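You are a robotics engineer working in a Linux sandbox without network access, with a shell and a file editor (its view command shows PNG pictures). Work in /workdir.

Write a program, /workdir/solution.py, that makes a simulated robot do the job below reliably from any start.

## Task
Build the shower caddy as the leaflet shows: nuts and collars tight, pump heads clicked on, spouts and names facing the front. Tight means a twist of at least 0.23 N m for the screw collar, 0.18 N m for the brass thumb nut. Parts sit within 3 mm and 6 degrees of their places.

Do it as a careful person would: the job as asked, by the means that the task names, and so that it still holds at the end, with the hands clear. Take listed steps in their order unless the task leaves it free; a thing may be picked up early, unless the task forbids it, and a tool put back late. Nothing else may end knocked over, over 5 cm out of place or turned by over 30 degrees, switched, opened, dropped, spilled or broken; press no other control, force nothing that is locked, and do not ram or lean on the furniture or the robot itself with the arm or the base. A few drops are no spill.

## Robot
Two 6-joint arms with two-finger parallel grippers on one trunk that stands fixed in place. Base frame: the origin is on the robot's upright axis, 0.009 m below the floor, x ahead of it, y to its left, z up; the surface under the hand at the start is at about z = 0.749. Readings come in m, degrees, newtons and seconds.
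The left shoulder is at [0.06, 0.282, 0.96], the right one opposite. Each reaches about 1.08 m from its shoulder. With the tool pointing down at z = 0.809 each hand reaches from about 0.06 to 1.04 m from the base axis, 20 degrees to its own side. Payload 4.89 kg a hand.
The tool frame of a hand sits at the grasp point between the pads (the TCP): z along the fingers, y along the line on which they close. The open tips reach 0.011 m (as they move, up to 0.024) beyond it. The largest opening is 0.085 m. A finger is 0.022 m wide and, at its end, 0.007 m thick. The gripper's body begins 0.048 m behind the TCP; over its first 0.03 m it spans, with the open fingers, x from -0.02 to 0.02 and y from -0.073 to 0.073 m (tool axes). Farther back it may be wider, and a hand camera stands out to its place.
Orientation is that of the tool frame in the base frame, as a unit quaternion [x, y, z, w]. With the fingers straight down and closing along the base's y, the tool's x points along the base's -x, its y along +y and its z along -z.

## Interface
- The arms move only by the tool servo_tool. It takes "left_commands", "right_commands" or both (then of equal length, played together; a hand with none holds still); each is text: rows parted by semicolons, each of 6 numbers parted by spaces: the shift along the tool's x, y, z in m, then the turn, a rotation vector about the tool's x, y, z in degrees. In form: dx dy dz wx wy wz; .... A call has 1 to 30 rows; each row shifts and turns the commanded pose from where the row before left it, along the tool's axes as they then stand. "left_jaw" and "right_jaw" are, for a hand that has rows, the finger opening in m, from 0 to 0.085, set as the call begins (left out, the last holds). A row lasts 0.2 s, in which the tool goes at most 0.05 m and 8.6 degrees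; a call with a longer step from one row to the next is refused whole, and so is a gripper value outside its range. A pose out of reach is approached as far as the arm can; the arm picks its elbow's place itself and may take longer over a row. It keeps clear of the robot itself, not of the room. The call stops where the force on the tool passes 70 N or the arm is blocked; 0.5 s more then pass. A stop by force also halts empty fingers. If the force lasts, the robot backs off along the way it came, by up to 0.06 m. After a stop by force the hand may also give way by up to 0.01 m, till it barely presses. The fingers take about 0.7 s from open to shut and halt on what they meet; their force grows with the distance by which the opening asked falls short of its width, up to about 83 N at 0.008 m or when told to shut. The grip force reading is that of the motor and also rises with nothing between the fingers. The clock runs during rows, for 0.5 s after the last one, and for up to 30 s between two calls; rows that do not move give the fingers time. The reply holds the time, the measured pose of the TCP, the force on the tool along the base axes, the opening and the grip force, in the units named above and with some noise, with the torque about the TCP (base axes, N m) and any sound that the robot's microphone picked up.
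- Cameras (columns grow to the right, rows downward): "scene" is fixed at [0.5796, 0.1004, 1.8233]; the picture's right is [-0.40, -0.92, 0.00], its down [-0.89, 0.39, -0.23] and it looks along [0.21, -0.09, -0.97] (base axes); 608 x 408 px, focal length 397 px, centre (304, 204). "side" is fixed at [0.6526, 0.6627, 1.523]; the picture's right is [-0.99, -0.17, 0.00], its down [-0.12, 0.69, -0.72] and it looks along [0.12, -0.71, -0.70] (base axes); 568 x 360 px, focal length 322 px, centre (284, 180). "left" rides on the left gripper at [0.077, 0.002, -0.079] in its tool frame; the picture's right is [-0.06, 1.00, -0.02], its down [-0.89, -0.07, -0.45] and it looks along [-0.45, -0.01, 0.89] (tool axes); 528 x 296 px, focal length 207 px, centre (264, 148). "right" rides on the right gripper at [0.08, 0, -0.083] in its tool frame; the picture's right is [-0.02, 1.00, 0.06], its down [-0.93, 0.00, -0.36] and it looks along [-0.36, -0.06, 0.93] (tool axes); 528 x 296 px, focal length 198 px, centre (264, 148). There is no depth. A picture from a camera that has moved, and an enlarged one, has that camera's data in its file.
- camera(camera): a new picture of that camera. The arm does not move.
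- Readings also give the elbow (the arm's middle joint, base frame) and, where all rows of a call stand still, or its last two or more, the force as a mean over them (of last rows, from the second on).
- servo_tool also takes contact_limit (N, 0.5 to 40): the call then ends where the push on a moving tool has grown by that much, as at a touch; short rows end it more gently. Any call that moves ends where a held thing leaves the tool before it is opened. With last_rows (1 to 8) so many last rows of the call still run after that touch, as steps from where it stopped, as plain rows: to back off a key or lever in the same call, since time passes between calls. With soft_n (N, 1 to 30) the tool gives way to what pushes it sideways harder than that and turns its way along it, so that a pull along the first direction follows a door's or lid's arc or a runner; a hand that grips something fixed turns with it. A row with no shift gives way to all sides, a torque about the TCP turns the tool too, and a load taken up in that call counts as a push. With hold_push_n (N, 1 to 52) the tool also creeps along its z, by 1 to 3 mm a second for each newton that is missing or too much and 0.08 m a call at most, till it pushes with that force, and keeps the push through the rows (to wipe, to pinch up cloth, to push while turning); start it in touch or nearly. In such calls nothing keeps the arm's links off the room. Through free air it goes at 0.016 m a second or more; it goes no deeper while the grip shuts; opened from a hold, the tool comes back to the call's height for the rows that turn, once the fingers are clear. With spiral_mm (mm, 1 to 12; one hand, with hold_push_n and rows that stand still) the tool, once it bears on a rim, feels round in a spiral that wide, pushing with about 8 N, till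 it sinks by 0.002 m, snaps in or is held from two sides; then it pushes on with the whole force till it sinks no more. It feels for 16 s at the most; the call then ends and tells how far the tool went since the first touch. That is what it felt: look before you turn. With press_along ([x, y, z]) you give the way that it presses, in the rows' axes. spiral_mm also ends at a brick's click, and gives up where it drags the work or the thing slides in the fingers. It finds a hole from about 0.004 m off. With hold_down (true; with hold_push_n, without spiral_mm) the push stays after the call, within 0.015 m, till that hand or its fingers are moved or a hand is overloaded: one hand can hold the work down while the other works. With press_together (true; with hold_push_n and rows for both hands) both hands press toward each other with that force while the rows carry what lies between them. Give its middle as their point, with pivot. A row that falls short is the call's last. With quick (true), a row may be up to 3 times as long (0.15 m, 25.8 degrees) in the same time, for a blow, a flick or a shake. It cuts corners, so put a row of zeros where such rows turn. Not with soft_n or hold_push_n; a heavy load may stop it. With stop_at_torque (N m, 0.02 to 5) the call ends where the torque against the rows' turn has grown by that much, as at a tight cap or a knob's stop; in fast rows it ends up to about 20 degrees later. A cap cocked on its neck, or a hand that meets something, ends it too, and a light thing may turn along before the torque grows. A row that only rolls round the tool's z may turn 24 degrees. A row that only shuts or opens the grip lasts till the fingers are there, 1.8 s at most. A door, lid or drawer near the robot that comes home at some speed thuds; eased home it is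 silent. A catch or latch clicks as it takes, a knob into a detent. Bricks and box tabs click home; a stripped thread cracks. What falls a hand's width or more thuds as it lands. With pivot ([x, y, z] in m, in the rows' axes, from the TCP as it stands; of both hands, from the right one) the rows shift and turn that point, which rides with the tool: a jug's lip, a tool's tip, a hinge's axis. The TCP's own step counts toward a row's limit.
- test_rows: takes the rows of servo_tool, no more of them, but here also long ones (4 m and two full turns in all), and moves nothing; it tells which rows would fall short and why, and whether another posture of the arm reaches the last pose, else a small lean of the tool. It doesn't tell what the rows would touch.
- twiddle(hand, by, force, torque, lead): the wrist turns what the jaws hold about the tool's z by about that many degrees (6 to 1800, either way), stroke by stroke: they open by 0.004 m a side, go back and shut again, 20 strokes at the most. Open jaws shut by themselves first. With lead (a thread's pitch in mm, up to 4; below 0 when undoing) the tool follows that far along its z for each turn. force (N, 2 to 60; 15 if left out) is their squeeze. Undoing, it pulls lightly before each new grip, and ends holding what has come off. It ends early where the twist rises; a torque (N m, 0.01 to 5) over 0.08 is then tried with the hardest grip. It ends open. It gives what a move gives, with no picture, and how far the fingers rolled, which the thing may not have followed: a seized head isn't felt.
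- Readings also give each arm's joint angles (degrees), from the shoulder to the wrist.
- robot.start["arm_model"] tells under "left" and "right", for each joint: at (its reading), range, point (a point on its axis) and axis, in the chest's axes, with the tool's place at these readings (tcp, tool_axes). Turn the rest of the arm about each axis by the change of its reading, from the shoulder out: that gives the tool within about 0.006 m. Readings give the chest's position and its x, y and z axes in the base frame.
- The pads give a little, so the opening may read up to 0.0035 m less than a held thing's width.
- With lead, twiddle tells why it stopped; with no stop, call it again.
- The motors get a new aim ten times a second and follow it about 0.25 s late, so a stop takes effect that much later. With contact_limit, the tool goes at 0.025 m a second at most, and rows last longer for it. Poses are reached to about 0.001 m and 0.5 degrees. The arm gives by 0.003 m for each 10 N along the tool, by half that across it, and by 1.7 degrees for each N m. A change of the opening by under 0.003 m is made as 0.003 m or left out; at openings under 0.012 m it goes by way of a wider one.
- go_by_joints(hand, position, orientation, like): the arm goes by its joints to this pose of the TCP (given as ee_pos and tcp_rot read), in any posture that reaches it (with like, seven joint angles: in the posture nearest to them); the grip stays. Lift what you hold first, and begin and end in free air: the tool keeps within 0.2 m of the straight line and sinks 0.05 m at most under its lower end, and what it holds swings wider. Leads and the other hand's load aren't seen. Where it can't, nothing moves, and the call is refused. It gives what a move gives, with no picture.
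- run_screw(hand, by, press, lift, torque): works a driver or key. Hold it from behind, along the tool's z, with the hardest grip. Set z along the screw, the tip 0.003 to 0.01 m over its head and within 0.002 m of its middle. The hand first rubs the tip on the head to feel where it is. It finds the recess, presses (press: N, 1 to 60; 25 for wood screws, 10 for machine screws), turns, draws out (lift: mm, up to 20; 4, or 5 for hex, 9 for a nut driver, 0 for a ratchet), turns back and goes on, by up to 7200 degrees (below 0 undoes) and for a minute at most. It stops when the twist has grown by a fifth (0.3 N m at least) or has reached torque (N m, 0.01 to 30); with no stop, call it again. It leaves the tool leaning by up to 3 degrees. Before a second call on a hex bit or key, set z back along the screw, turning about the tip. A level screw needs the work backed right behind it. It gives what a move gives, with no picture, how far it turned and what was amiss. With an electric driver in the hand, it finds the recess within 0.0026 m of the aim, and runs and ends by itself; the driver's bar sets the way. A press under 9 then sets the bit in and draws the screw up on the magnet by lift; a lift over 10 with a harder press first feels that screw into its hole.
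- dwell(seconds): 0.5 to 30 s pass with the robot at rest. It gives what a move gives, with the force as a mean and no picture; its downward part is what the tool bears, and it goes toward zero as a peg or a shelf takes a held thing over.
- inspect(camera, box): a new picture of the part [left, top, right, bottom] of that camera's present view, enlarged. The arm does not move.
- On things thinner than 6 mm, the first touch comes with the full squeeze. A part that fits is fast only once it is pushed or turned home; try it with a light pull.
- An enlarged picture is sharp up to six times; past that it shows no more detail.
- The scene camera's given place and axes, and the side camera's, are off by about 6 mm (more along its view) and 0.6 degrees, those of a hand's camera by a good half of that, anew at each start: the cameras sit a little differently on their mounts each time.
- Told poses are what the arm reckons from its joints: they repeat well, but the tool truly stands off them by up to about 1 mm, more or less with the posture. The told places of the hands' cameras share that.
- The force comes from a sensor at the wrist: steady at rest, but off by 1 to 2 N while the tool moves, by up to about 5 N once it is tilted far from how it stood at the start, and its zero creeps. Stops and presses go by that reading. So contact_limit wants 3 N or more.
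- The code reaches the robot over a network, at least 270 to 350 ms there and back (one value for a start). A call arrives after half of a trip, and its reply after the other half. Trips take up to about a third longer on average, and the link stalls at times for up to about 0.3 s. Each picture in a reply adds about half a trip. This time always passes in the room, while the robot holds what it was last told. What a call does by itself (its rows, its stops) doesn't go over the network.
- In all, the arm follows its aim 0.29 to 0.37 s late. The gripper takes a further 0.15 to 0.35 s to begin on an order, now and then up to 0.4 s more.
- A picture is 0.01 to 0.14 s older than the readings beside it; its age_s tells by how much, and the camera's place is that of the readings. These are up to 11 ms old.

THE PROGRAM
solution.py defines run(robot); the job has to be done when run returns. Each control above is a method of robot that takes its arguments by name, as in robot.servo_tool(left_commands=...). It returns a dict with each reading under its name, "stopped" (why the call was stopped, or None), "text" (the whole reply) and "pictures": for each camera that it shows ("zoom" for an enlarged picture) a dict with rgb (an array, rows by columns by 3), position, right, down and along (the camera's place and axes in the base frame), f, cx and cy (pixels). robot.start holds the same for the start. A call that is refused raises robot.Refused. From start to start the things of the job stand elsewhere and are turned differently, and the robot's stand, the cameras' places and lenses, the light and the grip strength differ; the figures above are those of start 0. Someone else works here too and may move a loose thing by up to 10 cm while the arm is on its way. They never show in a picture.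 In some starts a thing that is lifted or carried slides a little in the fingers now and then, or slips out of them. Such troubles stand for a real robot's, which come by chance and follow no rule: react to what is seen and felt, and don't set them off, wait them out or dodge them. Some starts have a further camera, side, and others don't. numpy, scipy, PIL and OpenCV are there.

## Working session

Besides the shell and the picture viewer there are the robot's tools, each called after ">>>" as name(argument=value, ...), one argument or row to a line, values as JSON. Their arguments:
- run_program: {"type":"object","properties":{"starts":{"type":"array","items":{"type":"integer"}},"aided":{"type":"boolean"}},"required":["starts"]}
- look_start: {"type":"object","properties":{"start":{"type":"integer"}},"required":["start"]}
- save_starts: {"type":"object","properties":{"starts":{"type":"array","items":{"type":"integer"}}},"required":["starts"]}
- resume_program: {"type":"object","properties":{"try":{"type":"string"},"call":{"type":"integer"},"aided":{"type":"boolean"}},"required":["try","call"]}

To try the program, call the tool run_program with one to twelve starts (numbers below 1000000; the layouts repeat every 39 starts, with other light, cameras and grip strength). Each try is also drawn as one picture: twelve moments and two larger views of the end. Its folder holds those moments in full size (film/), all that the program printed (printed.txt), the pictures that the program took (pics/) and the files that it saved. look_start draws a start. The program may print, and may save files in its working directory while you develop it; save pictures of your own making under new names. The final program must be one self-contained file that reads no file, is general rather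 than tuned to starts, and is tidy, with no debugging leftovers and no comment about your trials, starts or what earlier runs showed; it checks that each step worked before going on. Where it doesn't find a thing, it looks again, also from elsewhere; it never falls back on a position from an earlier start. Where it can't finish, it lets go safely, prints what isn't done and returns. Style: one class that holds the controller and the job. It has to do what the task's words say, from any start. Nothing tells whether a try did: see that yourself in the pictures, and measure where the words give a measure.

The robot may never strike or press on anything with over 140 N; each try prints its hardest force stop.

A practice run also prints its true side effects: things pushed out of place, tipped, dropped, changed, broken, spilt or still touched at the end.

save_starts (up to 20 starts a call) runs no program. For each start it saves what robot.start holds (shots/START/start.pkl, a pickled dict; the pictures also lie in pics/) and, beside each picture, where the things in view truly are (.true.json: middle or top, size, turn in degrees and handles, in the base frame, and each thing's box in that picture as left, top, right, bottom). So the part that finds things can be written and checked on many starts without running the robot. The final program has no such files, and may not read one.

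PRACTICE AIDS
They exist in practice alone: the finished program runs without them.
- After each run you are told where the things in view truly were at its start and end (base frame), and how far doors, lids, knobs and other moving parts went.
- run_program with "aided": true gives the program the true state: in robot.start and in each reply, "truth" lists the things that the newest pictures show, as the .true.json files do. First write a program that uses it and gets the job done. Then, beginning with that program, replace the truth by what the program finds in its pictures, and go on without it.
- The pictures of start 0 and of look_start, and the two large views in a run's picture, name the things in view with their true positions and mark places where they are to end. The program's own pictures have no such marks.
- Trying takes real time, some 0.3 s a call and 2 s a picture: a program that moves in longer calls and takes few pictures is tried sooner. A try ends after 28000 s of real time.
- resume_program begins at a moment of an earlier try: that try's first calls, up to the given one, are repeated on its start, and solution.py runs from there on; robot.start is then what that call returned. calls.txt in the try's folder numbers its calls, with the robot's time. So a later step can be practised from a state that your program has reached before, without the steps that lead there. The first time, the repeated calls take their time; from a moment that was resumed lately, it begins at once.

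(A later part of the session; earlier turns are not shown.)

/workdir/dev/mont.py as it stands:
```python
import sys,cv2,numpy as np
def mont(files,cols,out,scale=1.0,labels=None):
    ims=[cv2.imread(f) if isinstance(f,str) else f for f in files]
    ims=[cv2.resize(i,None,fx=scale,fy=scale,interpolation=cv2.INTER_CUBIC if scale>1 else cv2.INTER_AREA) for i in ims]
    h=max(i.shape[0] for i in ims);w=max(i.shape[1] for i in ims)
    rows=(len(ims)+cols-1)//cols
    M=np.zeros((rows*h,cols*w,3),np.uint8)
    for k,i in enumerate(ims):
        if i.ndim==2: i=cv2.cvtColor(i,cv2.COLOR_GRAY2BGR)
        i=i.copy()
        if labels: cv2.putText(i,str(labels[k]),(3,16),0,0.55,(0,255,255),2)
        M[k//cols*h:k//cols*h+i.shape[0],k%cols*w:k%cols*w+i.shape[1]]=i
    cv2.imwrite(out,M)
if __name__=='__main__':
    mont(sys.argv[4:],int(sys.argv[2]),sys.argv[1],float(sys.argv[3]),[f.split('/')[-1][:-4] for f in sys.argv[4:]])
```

View /workdir/view/a.png

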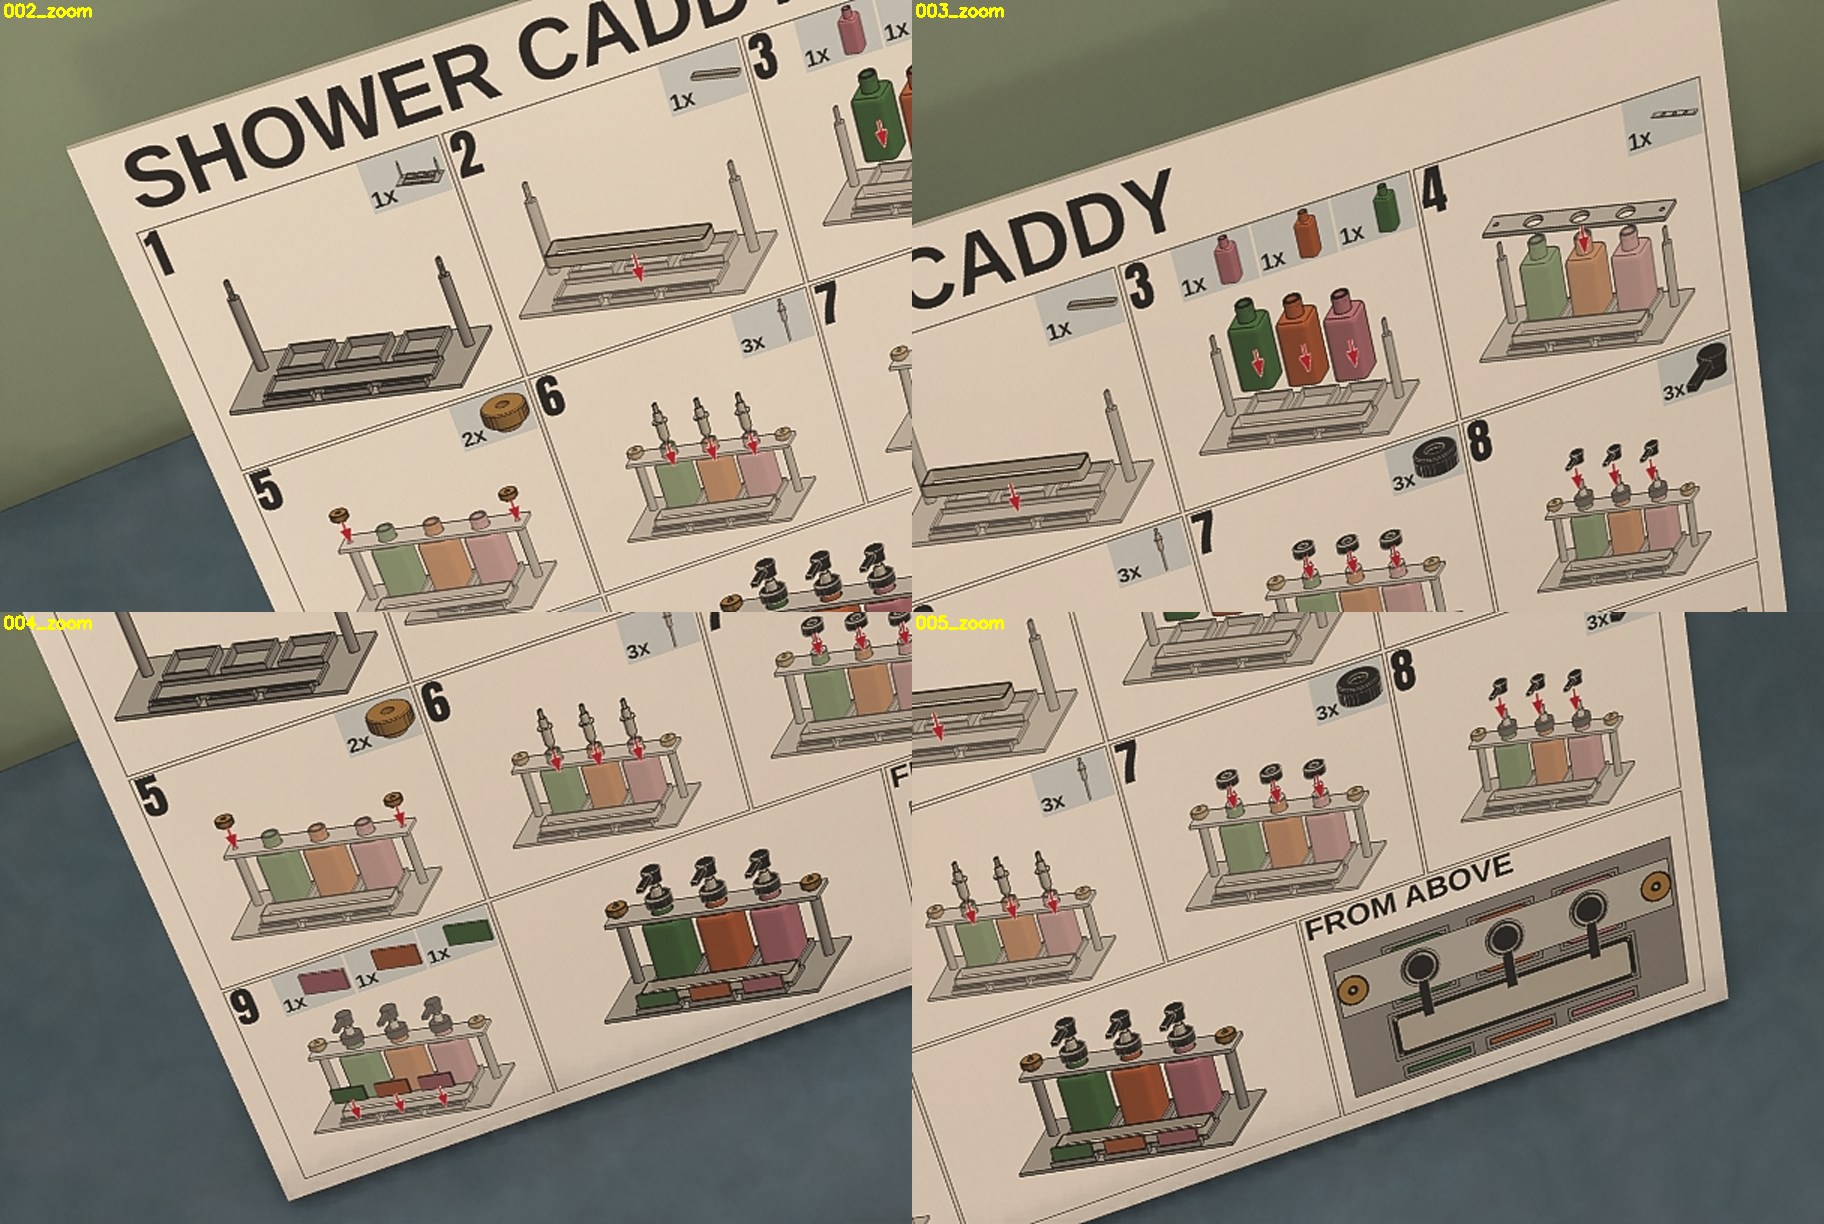

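View /workdir/view/b.png

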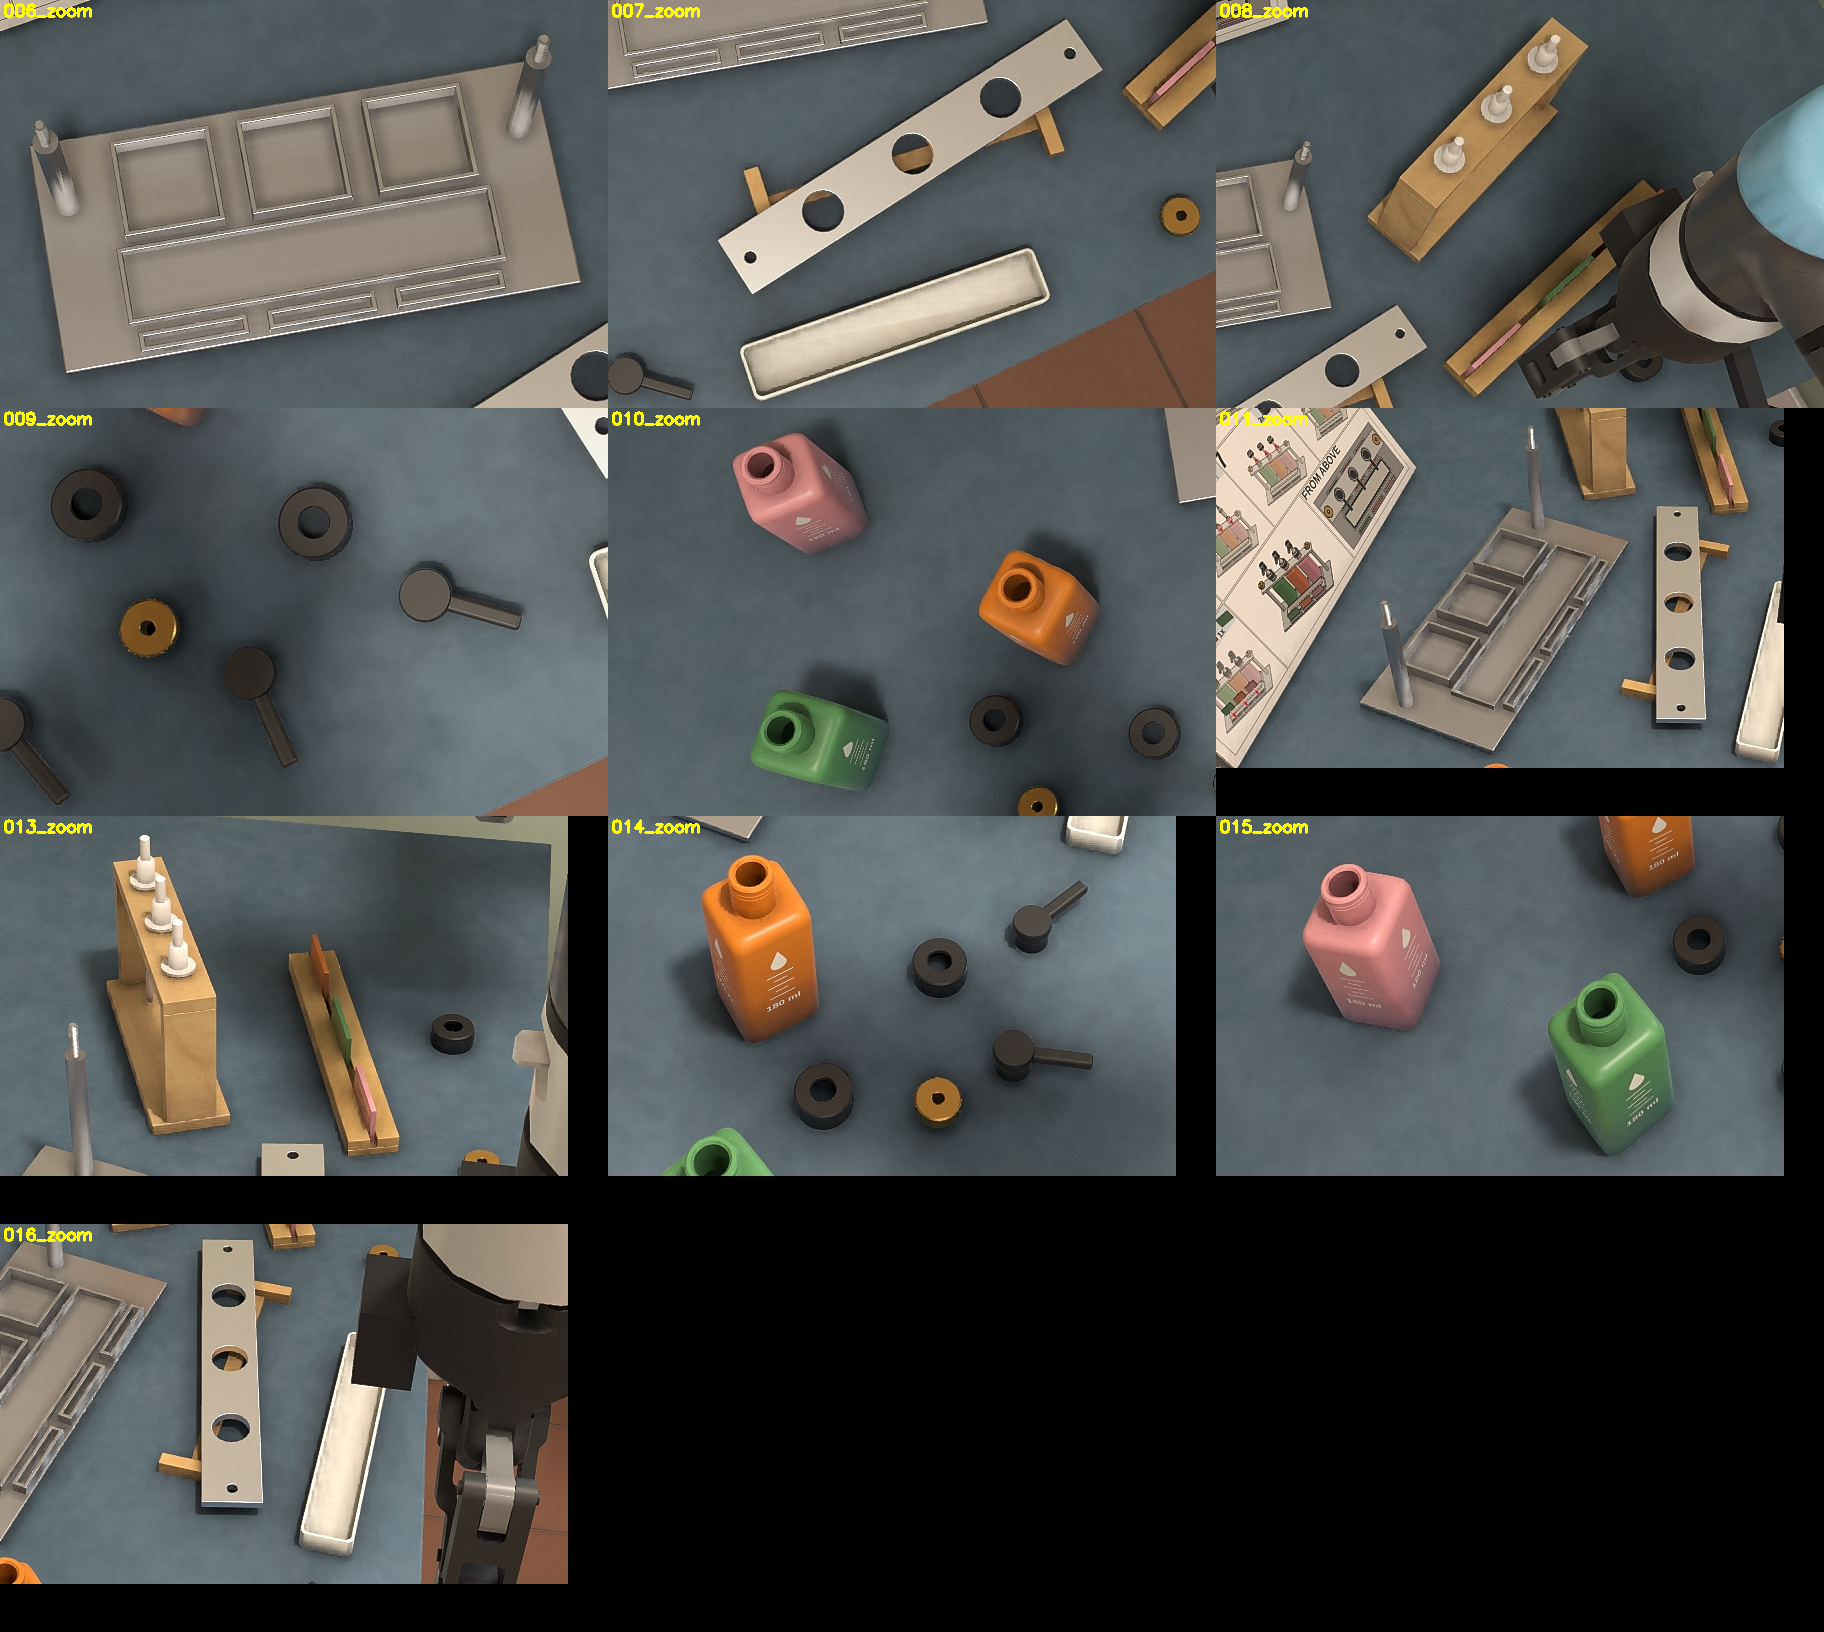

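```bash
cd /workdir; cat > dev/truth.py <<'E'
import json,glob,pickle,numpy as np
def truth(i):
    out=[]
    for f in sorted(glob.glob(f'/workdir/shots/{i}/pics/*.true.json')):
        for t in json.load(open(f))['things']:
            if not any(o['name']==t['name'] and o.get('centre')==t.get('centre') for o in out): out.append(t)
    return out
def start(i): return pickle.load(open(f'/workdir/shots/{i}/start.pkl','rb'))
E
python3 - <<'E'
import sys; sys.path.insert(0,'dev')
from truth import *
from collections import defaultdict
D=defaultdict(list)
for i in range(40):
    T=truth(i); s=start(i)
    b=[t for t in T if t['name']=='caddy base'][0]
    g=lambda n:[t for t in T if n in t['name']]
    print(i,len(T),b['centre'],b['size'],b['yaw'],b['foot_top_z'][0],'side' in s['pictures'],[ (c,p['rgb'].shape[:2],round(p['f'])) for c,p in s['pictures'].items() if c!='side'],np.round(s['pictures']['scene']['position'],2))
    for t in T: D[t['name']].append(t)
for n,L in D.items():
    c=np.array([t['centre'] for t in L]); sz=np.array([t['size'] for t in L])
    print(n,len(L),c.min(0),c.max(0),sz.min(0),sz.max(0),max(t['tilt'] for t in L), set(k for t in L for k in t))
E
```

```text
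0 16 [0.898, -0.05, 0.816] [0.293, 0.136, 0.134] -103.0 0.749 True [('scene', (408, 608), 397), ('right', (296, 528), 198), ('left', (296, 528), 207)] [0.58 0.1  1.82]
1 16 [0.853, -0.026, 0.796] [0.282, 0.131, 0.129] -79.0 0.732 True [('scene', (408, 608), 551), ('right', (296, 528), 200), ('left', (296, 528), 230)] [ 0.65 -0.06  1.83]
2 16 [0.846, 0.013, 0.796] [0.273, 0.127, 0.125] -81.0 0.733 True [('scene', (408, 608), 402), ('right', (296, 528), 214), ('left', (296, 528), 236)] [ 0.48 -0.02  1.8 ]
3 16 [0.865, -0.191, 0.798] [0.264, 0.123, 0.121] 59.0 0.738 True [('scene', (408, 608), 478), ('right', (296, 528), 206), ('left', (296, 528), 213)] [ 0.92 -0.12  1.94]
4 16 [0.884, -0.085, 0.801] [0.285, 0.132, 0.13] -91.0 0.735 True [('scene', (408, 608), 472), ('right', (296, 528), 215), ('left', (296, 528), 229)] [ 0.43 -0.31  1.8 ]
5 16 [0.887, 0.151, 0.803] [0.307, 0.142, 0.14] -93.0 0.733 True [('scene', (408, 608), 511), ('right', (296, 528), 204), ('left', (296, 528), 219)] [0.5  0.1  1.83]
6 16 [0.908, -0.037, 0.808] [0.279, 0.13, 0.128] -90.0 0.744 True [('scene', (408, 608), 390), ('right', (296, 528), 235), ('left', (296, 528), 195)] [ 0.69 -0.34  1.8 ]
7 16 [0.902, 0.039, 0.802] [0.271, 0.126, 0.124] -109.0 0.74 True [('scene', (408, 608), 513), ('right', (296, 528), 217), ('left', (296, 528), 201)] [0.52 0.02 1.85]
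8 16 [0.921, -0.157, 0.811] [0.303, 0.141, 0.139] -125.0 0.742 True [('scene', (408, 608), 402), ('right', (296, 528), 219), ('left', (296, 528), 210)] [0.67 0.01 1.87]
9 16 [0.916, -0.026, 0.799] [0.283, 0.132, 0.13] -87.0 0.735 True [('scene', (408, 608), 394), ('right', (296, 528), 204), ('left', (296, 528), 232)] [0.66 0.27 1.85]
10 16 [0.929, -0.2, 0.792] [0.266, 0.124, 0.122] -90.0 0.731 True [('scene', (408, 608), 439), ('right', (296, 528), 220), ('left', (296, 528), 225)] [ 0.57 -0.04  1.86]
11 16 [0.907, 0.122, 0.807] [0.307, 0.143, 0.141] -79.0 0.737 True [('scene', (408, 608), 377), ('right', (296, 528), 214), ('left', (296, 528), 218)] [ 0.56 -0.2   1.81]
12 16 [0.888, -0.194, 0.813] [0.282, 0.131, 0.129] 87.0 0.748 True [('scene', (408, 608), 560), ('right', (296, 528), 197), ('left', (296, 528), 209)] [ 0.46 -0.04  2.17]
13 16 [0.851, 0.048, 0.794] [0.268, 0.125, 0.123] -78.0 0.732 True [('scene', (408, 608), 436), ('right', (296, 528), 202), ('left', (296, 528), 237)] [ 0.51 -0.16  1.84]
14 16 [0.904, 0.024, 0.797] [0.287, 0.133, 0.131] -105.0 0.731 True [('scene', (408, 608), 414), ('right', (296, 528), 238), ('left', (296, 528), 210)] [0.53 0.24 1.81]
15 16 [0.878, -0.048, 0.81] [0.275, 0.128, 0.126] -103.0 0.747 True [('scene', (408, 608), 560), ('right', (296, 528), 219), ('left', (296, 528), 222)] [ 0.44 -0.29  2.16]
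16 16 [0.892, 0.145, 0.805] [0.307, 0.143, 0.141] -89.0 0.735 True [('scene', (408, 608), 405), ('right', (296, 528), 192), ('left', (296, 528), 218)] [ 0.58 -0.02  1.84]
17 16 [0.904, 0.088, 0.804] [0.275, 0.128, 0.126] -99.0 0.741 True [('scene', (408, 608), 338), ('right', (296, 528), 199), ('left', (296, 528), 203)] [0.72 0.08 1.82]
18 16 [0.876, 0.13, 0.804] [0.263, 0.122, 0.12] 97.0 0.744 True [('scene', (408, 608), 515), ('right', (296, 528), 221), ('left', (296, 528), 217)] [ 0.52 -0.11  1.84]
19 16 [0.872, 0.025, 0.82] [0.305, 0.142, 0.14] -89.0 0.75 True [('scene', (408, 608), 427), ('right', (296, 528), 208), ('left', (296, 528), 214)] [ 0.54 -0.2   1.81]
20 16 [0.903, -0.027, 0.8] [0.265, 0.123, 0.121] -69.0 0.739 True [('scene', (408, 608), 560), ('right', (296, 528), 214), ('left', (296, 528), 222)] [ 0.4  -0.27  2.13]
21 16 [1.005, 0.1, 0.792] [0.264, 0.123, 0.121] 92.0 0.732 True [('scene', (408, 608), 560), ('right', (296, 528), 207), ('left', (296, 528), 222)] [0.47 0.14 2.14]
22 16 [0.904, -0.027, 0.808] [0.294, 0.137, 0.135] -85.0 0.74 True [('scene', (408, 608), 539), ('right', (296, 528), 205), ('left', (296, 528), 201)] [0.52 0.02 1.84]
23 16 [0.968, -0.117, 0.81] [0.301, 0.14, 0.138] -82.0 0.74 True [('scene', (408, 608), 460), ('right', (296, 528), 230), ('left', (296, 528), 208)] [0.6  0.2  1.84]
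24 16 [0.903, -0.026, 0.81] [0.29, 0.135, 0.133] -79.0 0.744 True [('scene', (408, 608), 504), ('right', (296, 528), 240), ('left', (296, 528), 214)] [ 0.51 -0.14  1.81]
25 16 [0.957, 0.161, 0.792] [0.264, 0.123, 0.121] -92.0 0.732 True [('scene', (408, 608), 560), ('right', (296, 528), 201), ('left', (296, 528), 223)] [ 0.49 -0.13  2.13]
26 16 [0.841, -0.042, 0.812] [0.286, 0.133, 0.131] -97.0 0.746 True [('scene', (408, 608), 453), ('right', (296, 528), 193), ('left', (296, 528), 230)] [0.55 0.15 1.87]
27 16 [0.875, -0.116, 0.808] [0.301, 0.14, 0.138] -88.0 0.739 True [('scene', (408, 608), 426), ('right', (296, 528), 229), ('left', (296, 528), 194)] [ 0.53 -0.29  1.81]
28 16 [0.861, 0.044, 0.806] [0.306, 0.142, 0.14] -87.0 0.736 True [('scene', (408, 608), 475), ('right', (296, 528), 194), ('left', (296, 528), 197)] [0.54 0.11 1.84]
29 16 [0.896, 0.002, 0.8] [0.275, 0.128, 0.126] 91.0 0.737 True [('scene', (408, 608), 408), ('right', (296, 528), 241), ('left', (296, 528), 223)] [0.51 0.14 1.77]
30 16 [0.928, -0.141, 0.797] [0.291, 0.135, 0.133] -109.0 0.731 True [('scene', (408, 608), 454), ('right', (296, 528), 206), ('left', (296, 528), 208)] [0.63 0.05 1.82]
31 16 [0.893, 0.029, 0.806] [0.279, 0.129, 0.128] -85.0 0.742 True [('scene', (408, 608), 374), ('right', (296, 528), 199), ('left', (296, 528), 227)] [0.56 0.3  1.81]
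32 16 [0.86, -0.054, 0.795] [0.267, 0.124, 0.122] -103.0 0.734 True [('scene', (408, 608), 460), ('right', (296, 528), 193), ('left', (296, 528), 220)] [0.54 0.21 1.81]
33 16 [0.952, -0.009, 0.795] [0.267, 0.124, 0.122] -97.0 0.734 True [('scene', (408, 608), 437), ('right', (296, 528), 225), ('left', (296, 528), 240)] [0.61 0.05 1.84]
34 16 [0.871, -0.043, 0.797] [0.268, 0.125, 0.123] -94.0 0.736 True [('scene', (408, 608), 396), ('right', (296, 528), 230), ('left', (296, 528), 228)] [0.62 0.1  1.82]
35 16 [0.87, -0.04, 0.81] [0.287, 0.133, 0.131] -113.0 0.744 True [('scene', (408, 608), 319), ('right', (296, 528), 223), ('left', (296, 528), 234)] [0.66 0.37 1.85]
36 16 [0.885, -0.004, 0.8] [0.273, 0.127, 0.125] 92.0 0.737 True [('scene', (408, 608), 383), ('right', (296, 528), 236), ('left', (296, 528), 192)] [0.62 0.19 1.85]
37 16 [0.903, 0.062, 0.805] [0.287, 0.133, 0.131] -92.0 0.739 True [('scene', (408, 608), 456), ('right', (296, 528), 193), ('left', (296, 528), 201)] [0.52 0.17 1.85]
38 16 [0.894, -0.134, 0.809] [0.304, 0.141, 0.139] -97.0 0.739 True [('scene', (408, 608), 335), ('right', (296, 528), 227), ('left', (296, 528), 200)] [ 0.61 -0.41  1.83]
39 16 [0.898, -0.05, 0.816] [0.293, 0.136, 0.134] -103.0 0.749 True [('scene', (408, 608), 377), ('right', (296, 528), 210), ('left', (296, 528), 201)] [0.59 0.08 1.83]
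caddy base 40 [ 0.841 -0.2    0.792] [1.005 0.161 0.82 ] [0.263 0.122 0.12 ] [0.307 0.143 0.141] 0 {'centre', 'name', 'foot_top_z', 'tilt', 'size', 'yaw', 'box'}
green caddy bottle 40 [0.62  0.045 0.789] [1.053 0.608 0.816] [0.044 0.044 0.114] [0.052 0.052 0.133] 0 {'centre', 'name', 'foot_top_z', 'tilt', 'size', 'yaw', 'box'}
dip tube pump 120 [ 0.76  -0.563  0.806] [ 0.986 -0.081  0.836] [0.021 0.021 0.13 ] [0.025 0.025 0.152] 1 {'centre', 'name', 'foot_top_z', 'tilt', 'size', 'yaw', 'box'}
green name plate 40 [ 0.683 -0.582  0.75 ] [ 0.861 -0.103  0.771] [0.048 0.004 0.026] [0.056 0.004 0.03 ] 0 {'centre', 'name', 'foot_top_z', 'tilt', 'size', 'yaw', 'box'}
orange caddy bottle 40 [0.675 0.053 0.789] [1.033 0.55  0.816] [0.044 0.044 0.114] [0.052 0.052 0.133] 0 {'centre', 'name', 'foot_top_z', 'tilt', 'size', 'yaw', 'box'}
orange name plate 40 [ 0.644 -0.548  0.75 ] [ 0.875 -0.171  0.771] [0.048 0.004 0.026] [0.056 0.004 0.03 ] 0 {'centre', 'name', 'foot_top_z', 'tilt', 'size', 'yaw', 'box'}
pink caddy bottle 40 [0.666 0.081 0.789] [1.06  0.548 0.816] [0.044 0.044 0.114] [0.052 0.052 0.133] 0 {'centre', 'name', 'foot_top_z', 'tilt', 'size', 'yaw', 'box'}
pink name plate 40 [ 0.667 -0.589  0.75 ] [ 0.85  -0.143  0.771] [0.048 0.004 0.026] [0.056 0.004 0.03 ] 0 {'centre', 'name', 'foot_top_z', 'tilt', 'size', 'yaw', 'box'}
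lock plate 40 [ 0.638 -0.193  0.745] [0.831 0.146 0.764] [0.256 0.039 0.006] [0.299 0.045 0.006] 0 {'centre', 'name', 'foot_top_z', 'tilt', 'size', 'yaw', 'box'}
white drip tray 40 [ 0.604 -0.202  0.739] [0.77  0.125 0.759] [0.185 0.033 0.017] [0.216 0.039 0.019] 0 {'centre', 'name', 'foot_top_z', 'tilt', 'size', 'yaw', 'box'}
screw collar 80 [ 0.612 -0.388  0.738] [0.894 0.449 0.758] [0.029 0.029 0.014] [0.033 0.033 0.016] 0 {'centre', 'name', 'foot_top_z', 'tilt', 'size', 'yaw', 'box'}
pump head 80 [ 0.605 -0.475  0.74 ] [0.928 0.449 0.76 ] [0.022 0.052 0.018] [0.026 0.061 0.021] 0 {'centre', 'name', 'foot_top_z', 'tilt', 'size', 'yaw', 'box'}
```

```bash
cd /workdir; cat > dev/ortho.py <<'E'
import sys; sys.path.insert(0,'/workdir/dev')
from truth import *
from mont import mont
import cv2
def proj(p,P):
    d=np.asarray(P)-p['position']
    z=d@p['along']
    return np.stack([p['cx']+p['f']*(d@p['right'])/z-.5,p['cy']+p['f']*(d@p['down'])/z-.5],-1)
def ortho(p,z,x0=1.45,x1=.5,y0=.75,y1=-.75,res=.0025):
    X,Y=np.meshgrid(np.arange(x0,x1,-res),np.arange(y0,y1,-res),indexing='ij')
    uv=proj(p,np.stack([X,Y,X*0+z],-1)).astype(np.float32)
    return cv2.remap(p['rgb'],uv[...,0],uv[...,1],cv2.INTER_CUBIC)[...,::-1]
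if __name__=='__main__':
    for n,ids in (('a',range(10,25)),('b',range(25,40))):
        mont([ortho(start(i)['pictures']['scene'],truth(i)[0]['foot_top_z'][0]) for i in ids],3,f'view/{n}.png',1,list(ids))
E
python3 dev/ortho.py
```

```text
(no output)
```

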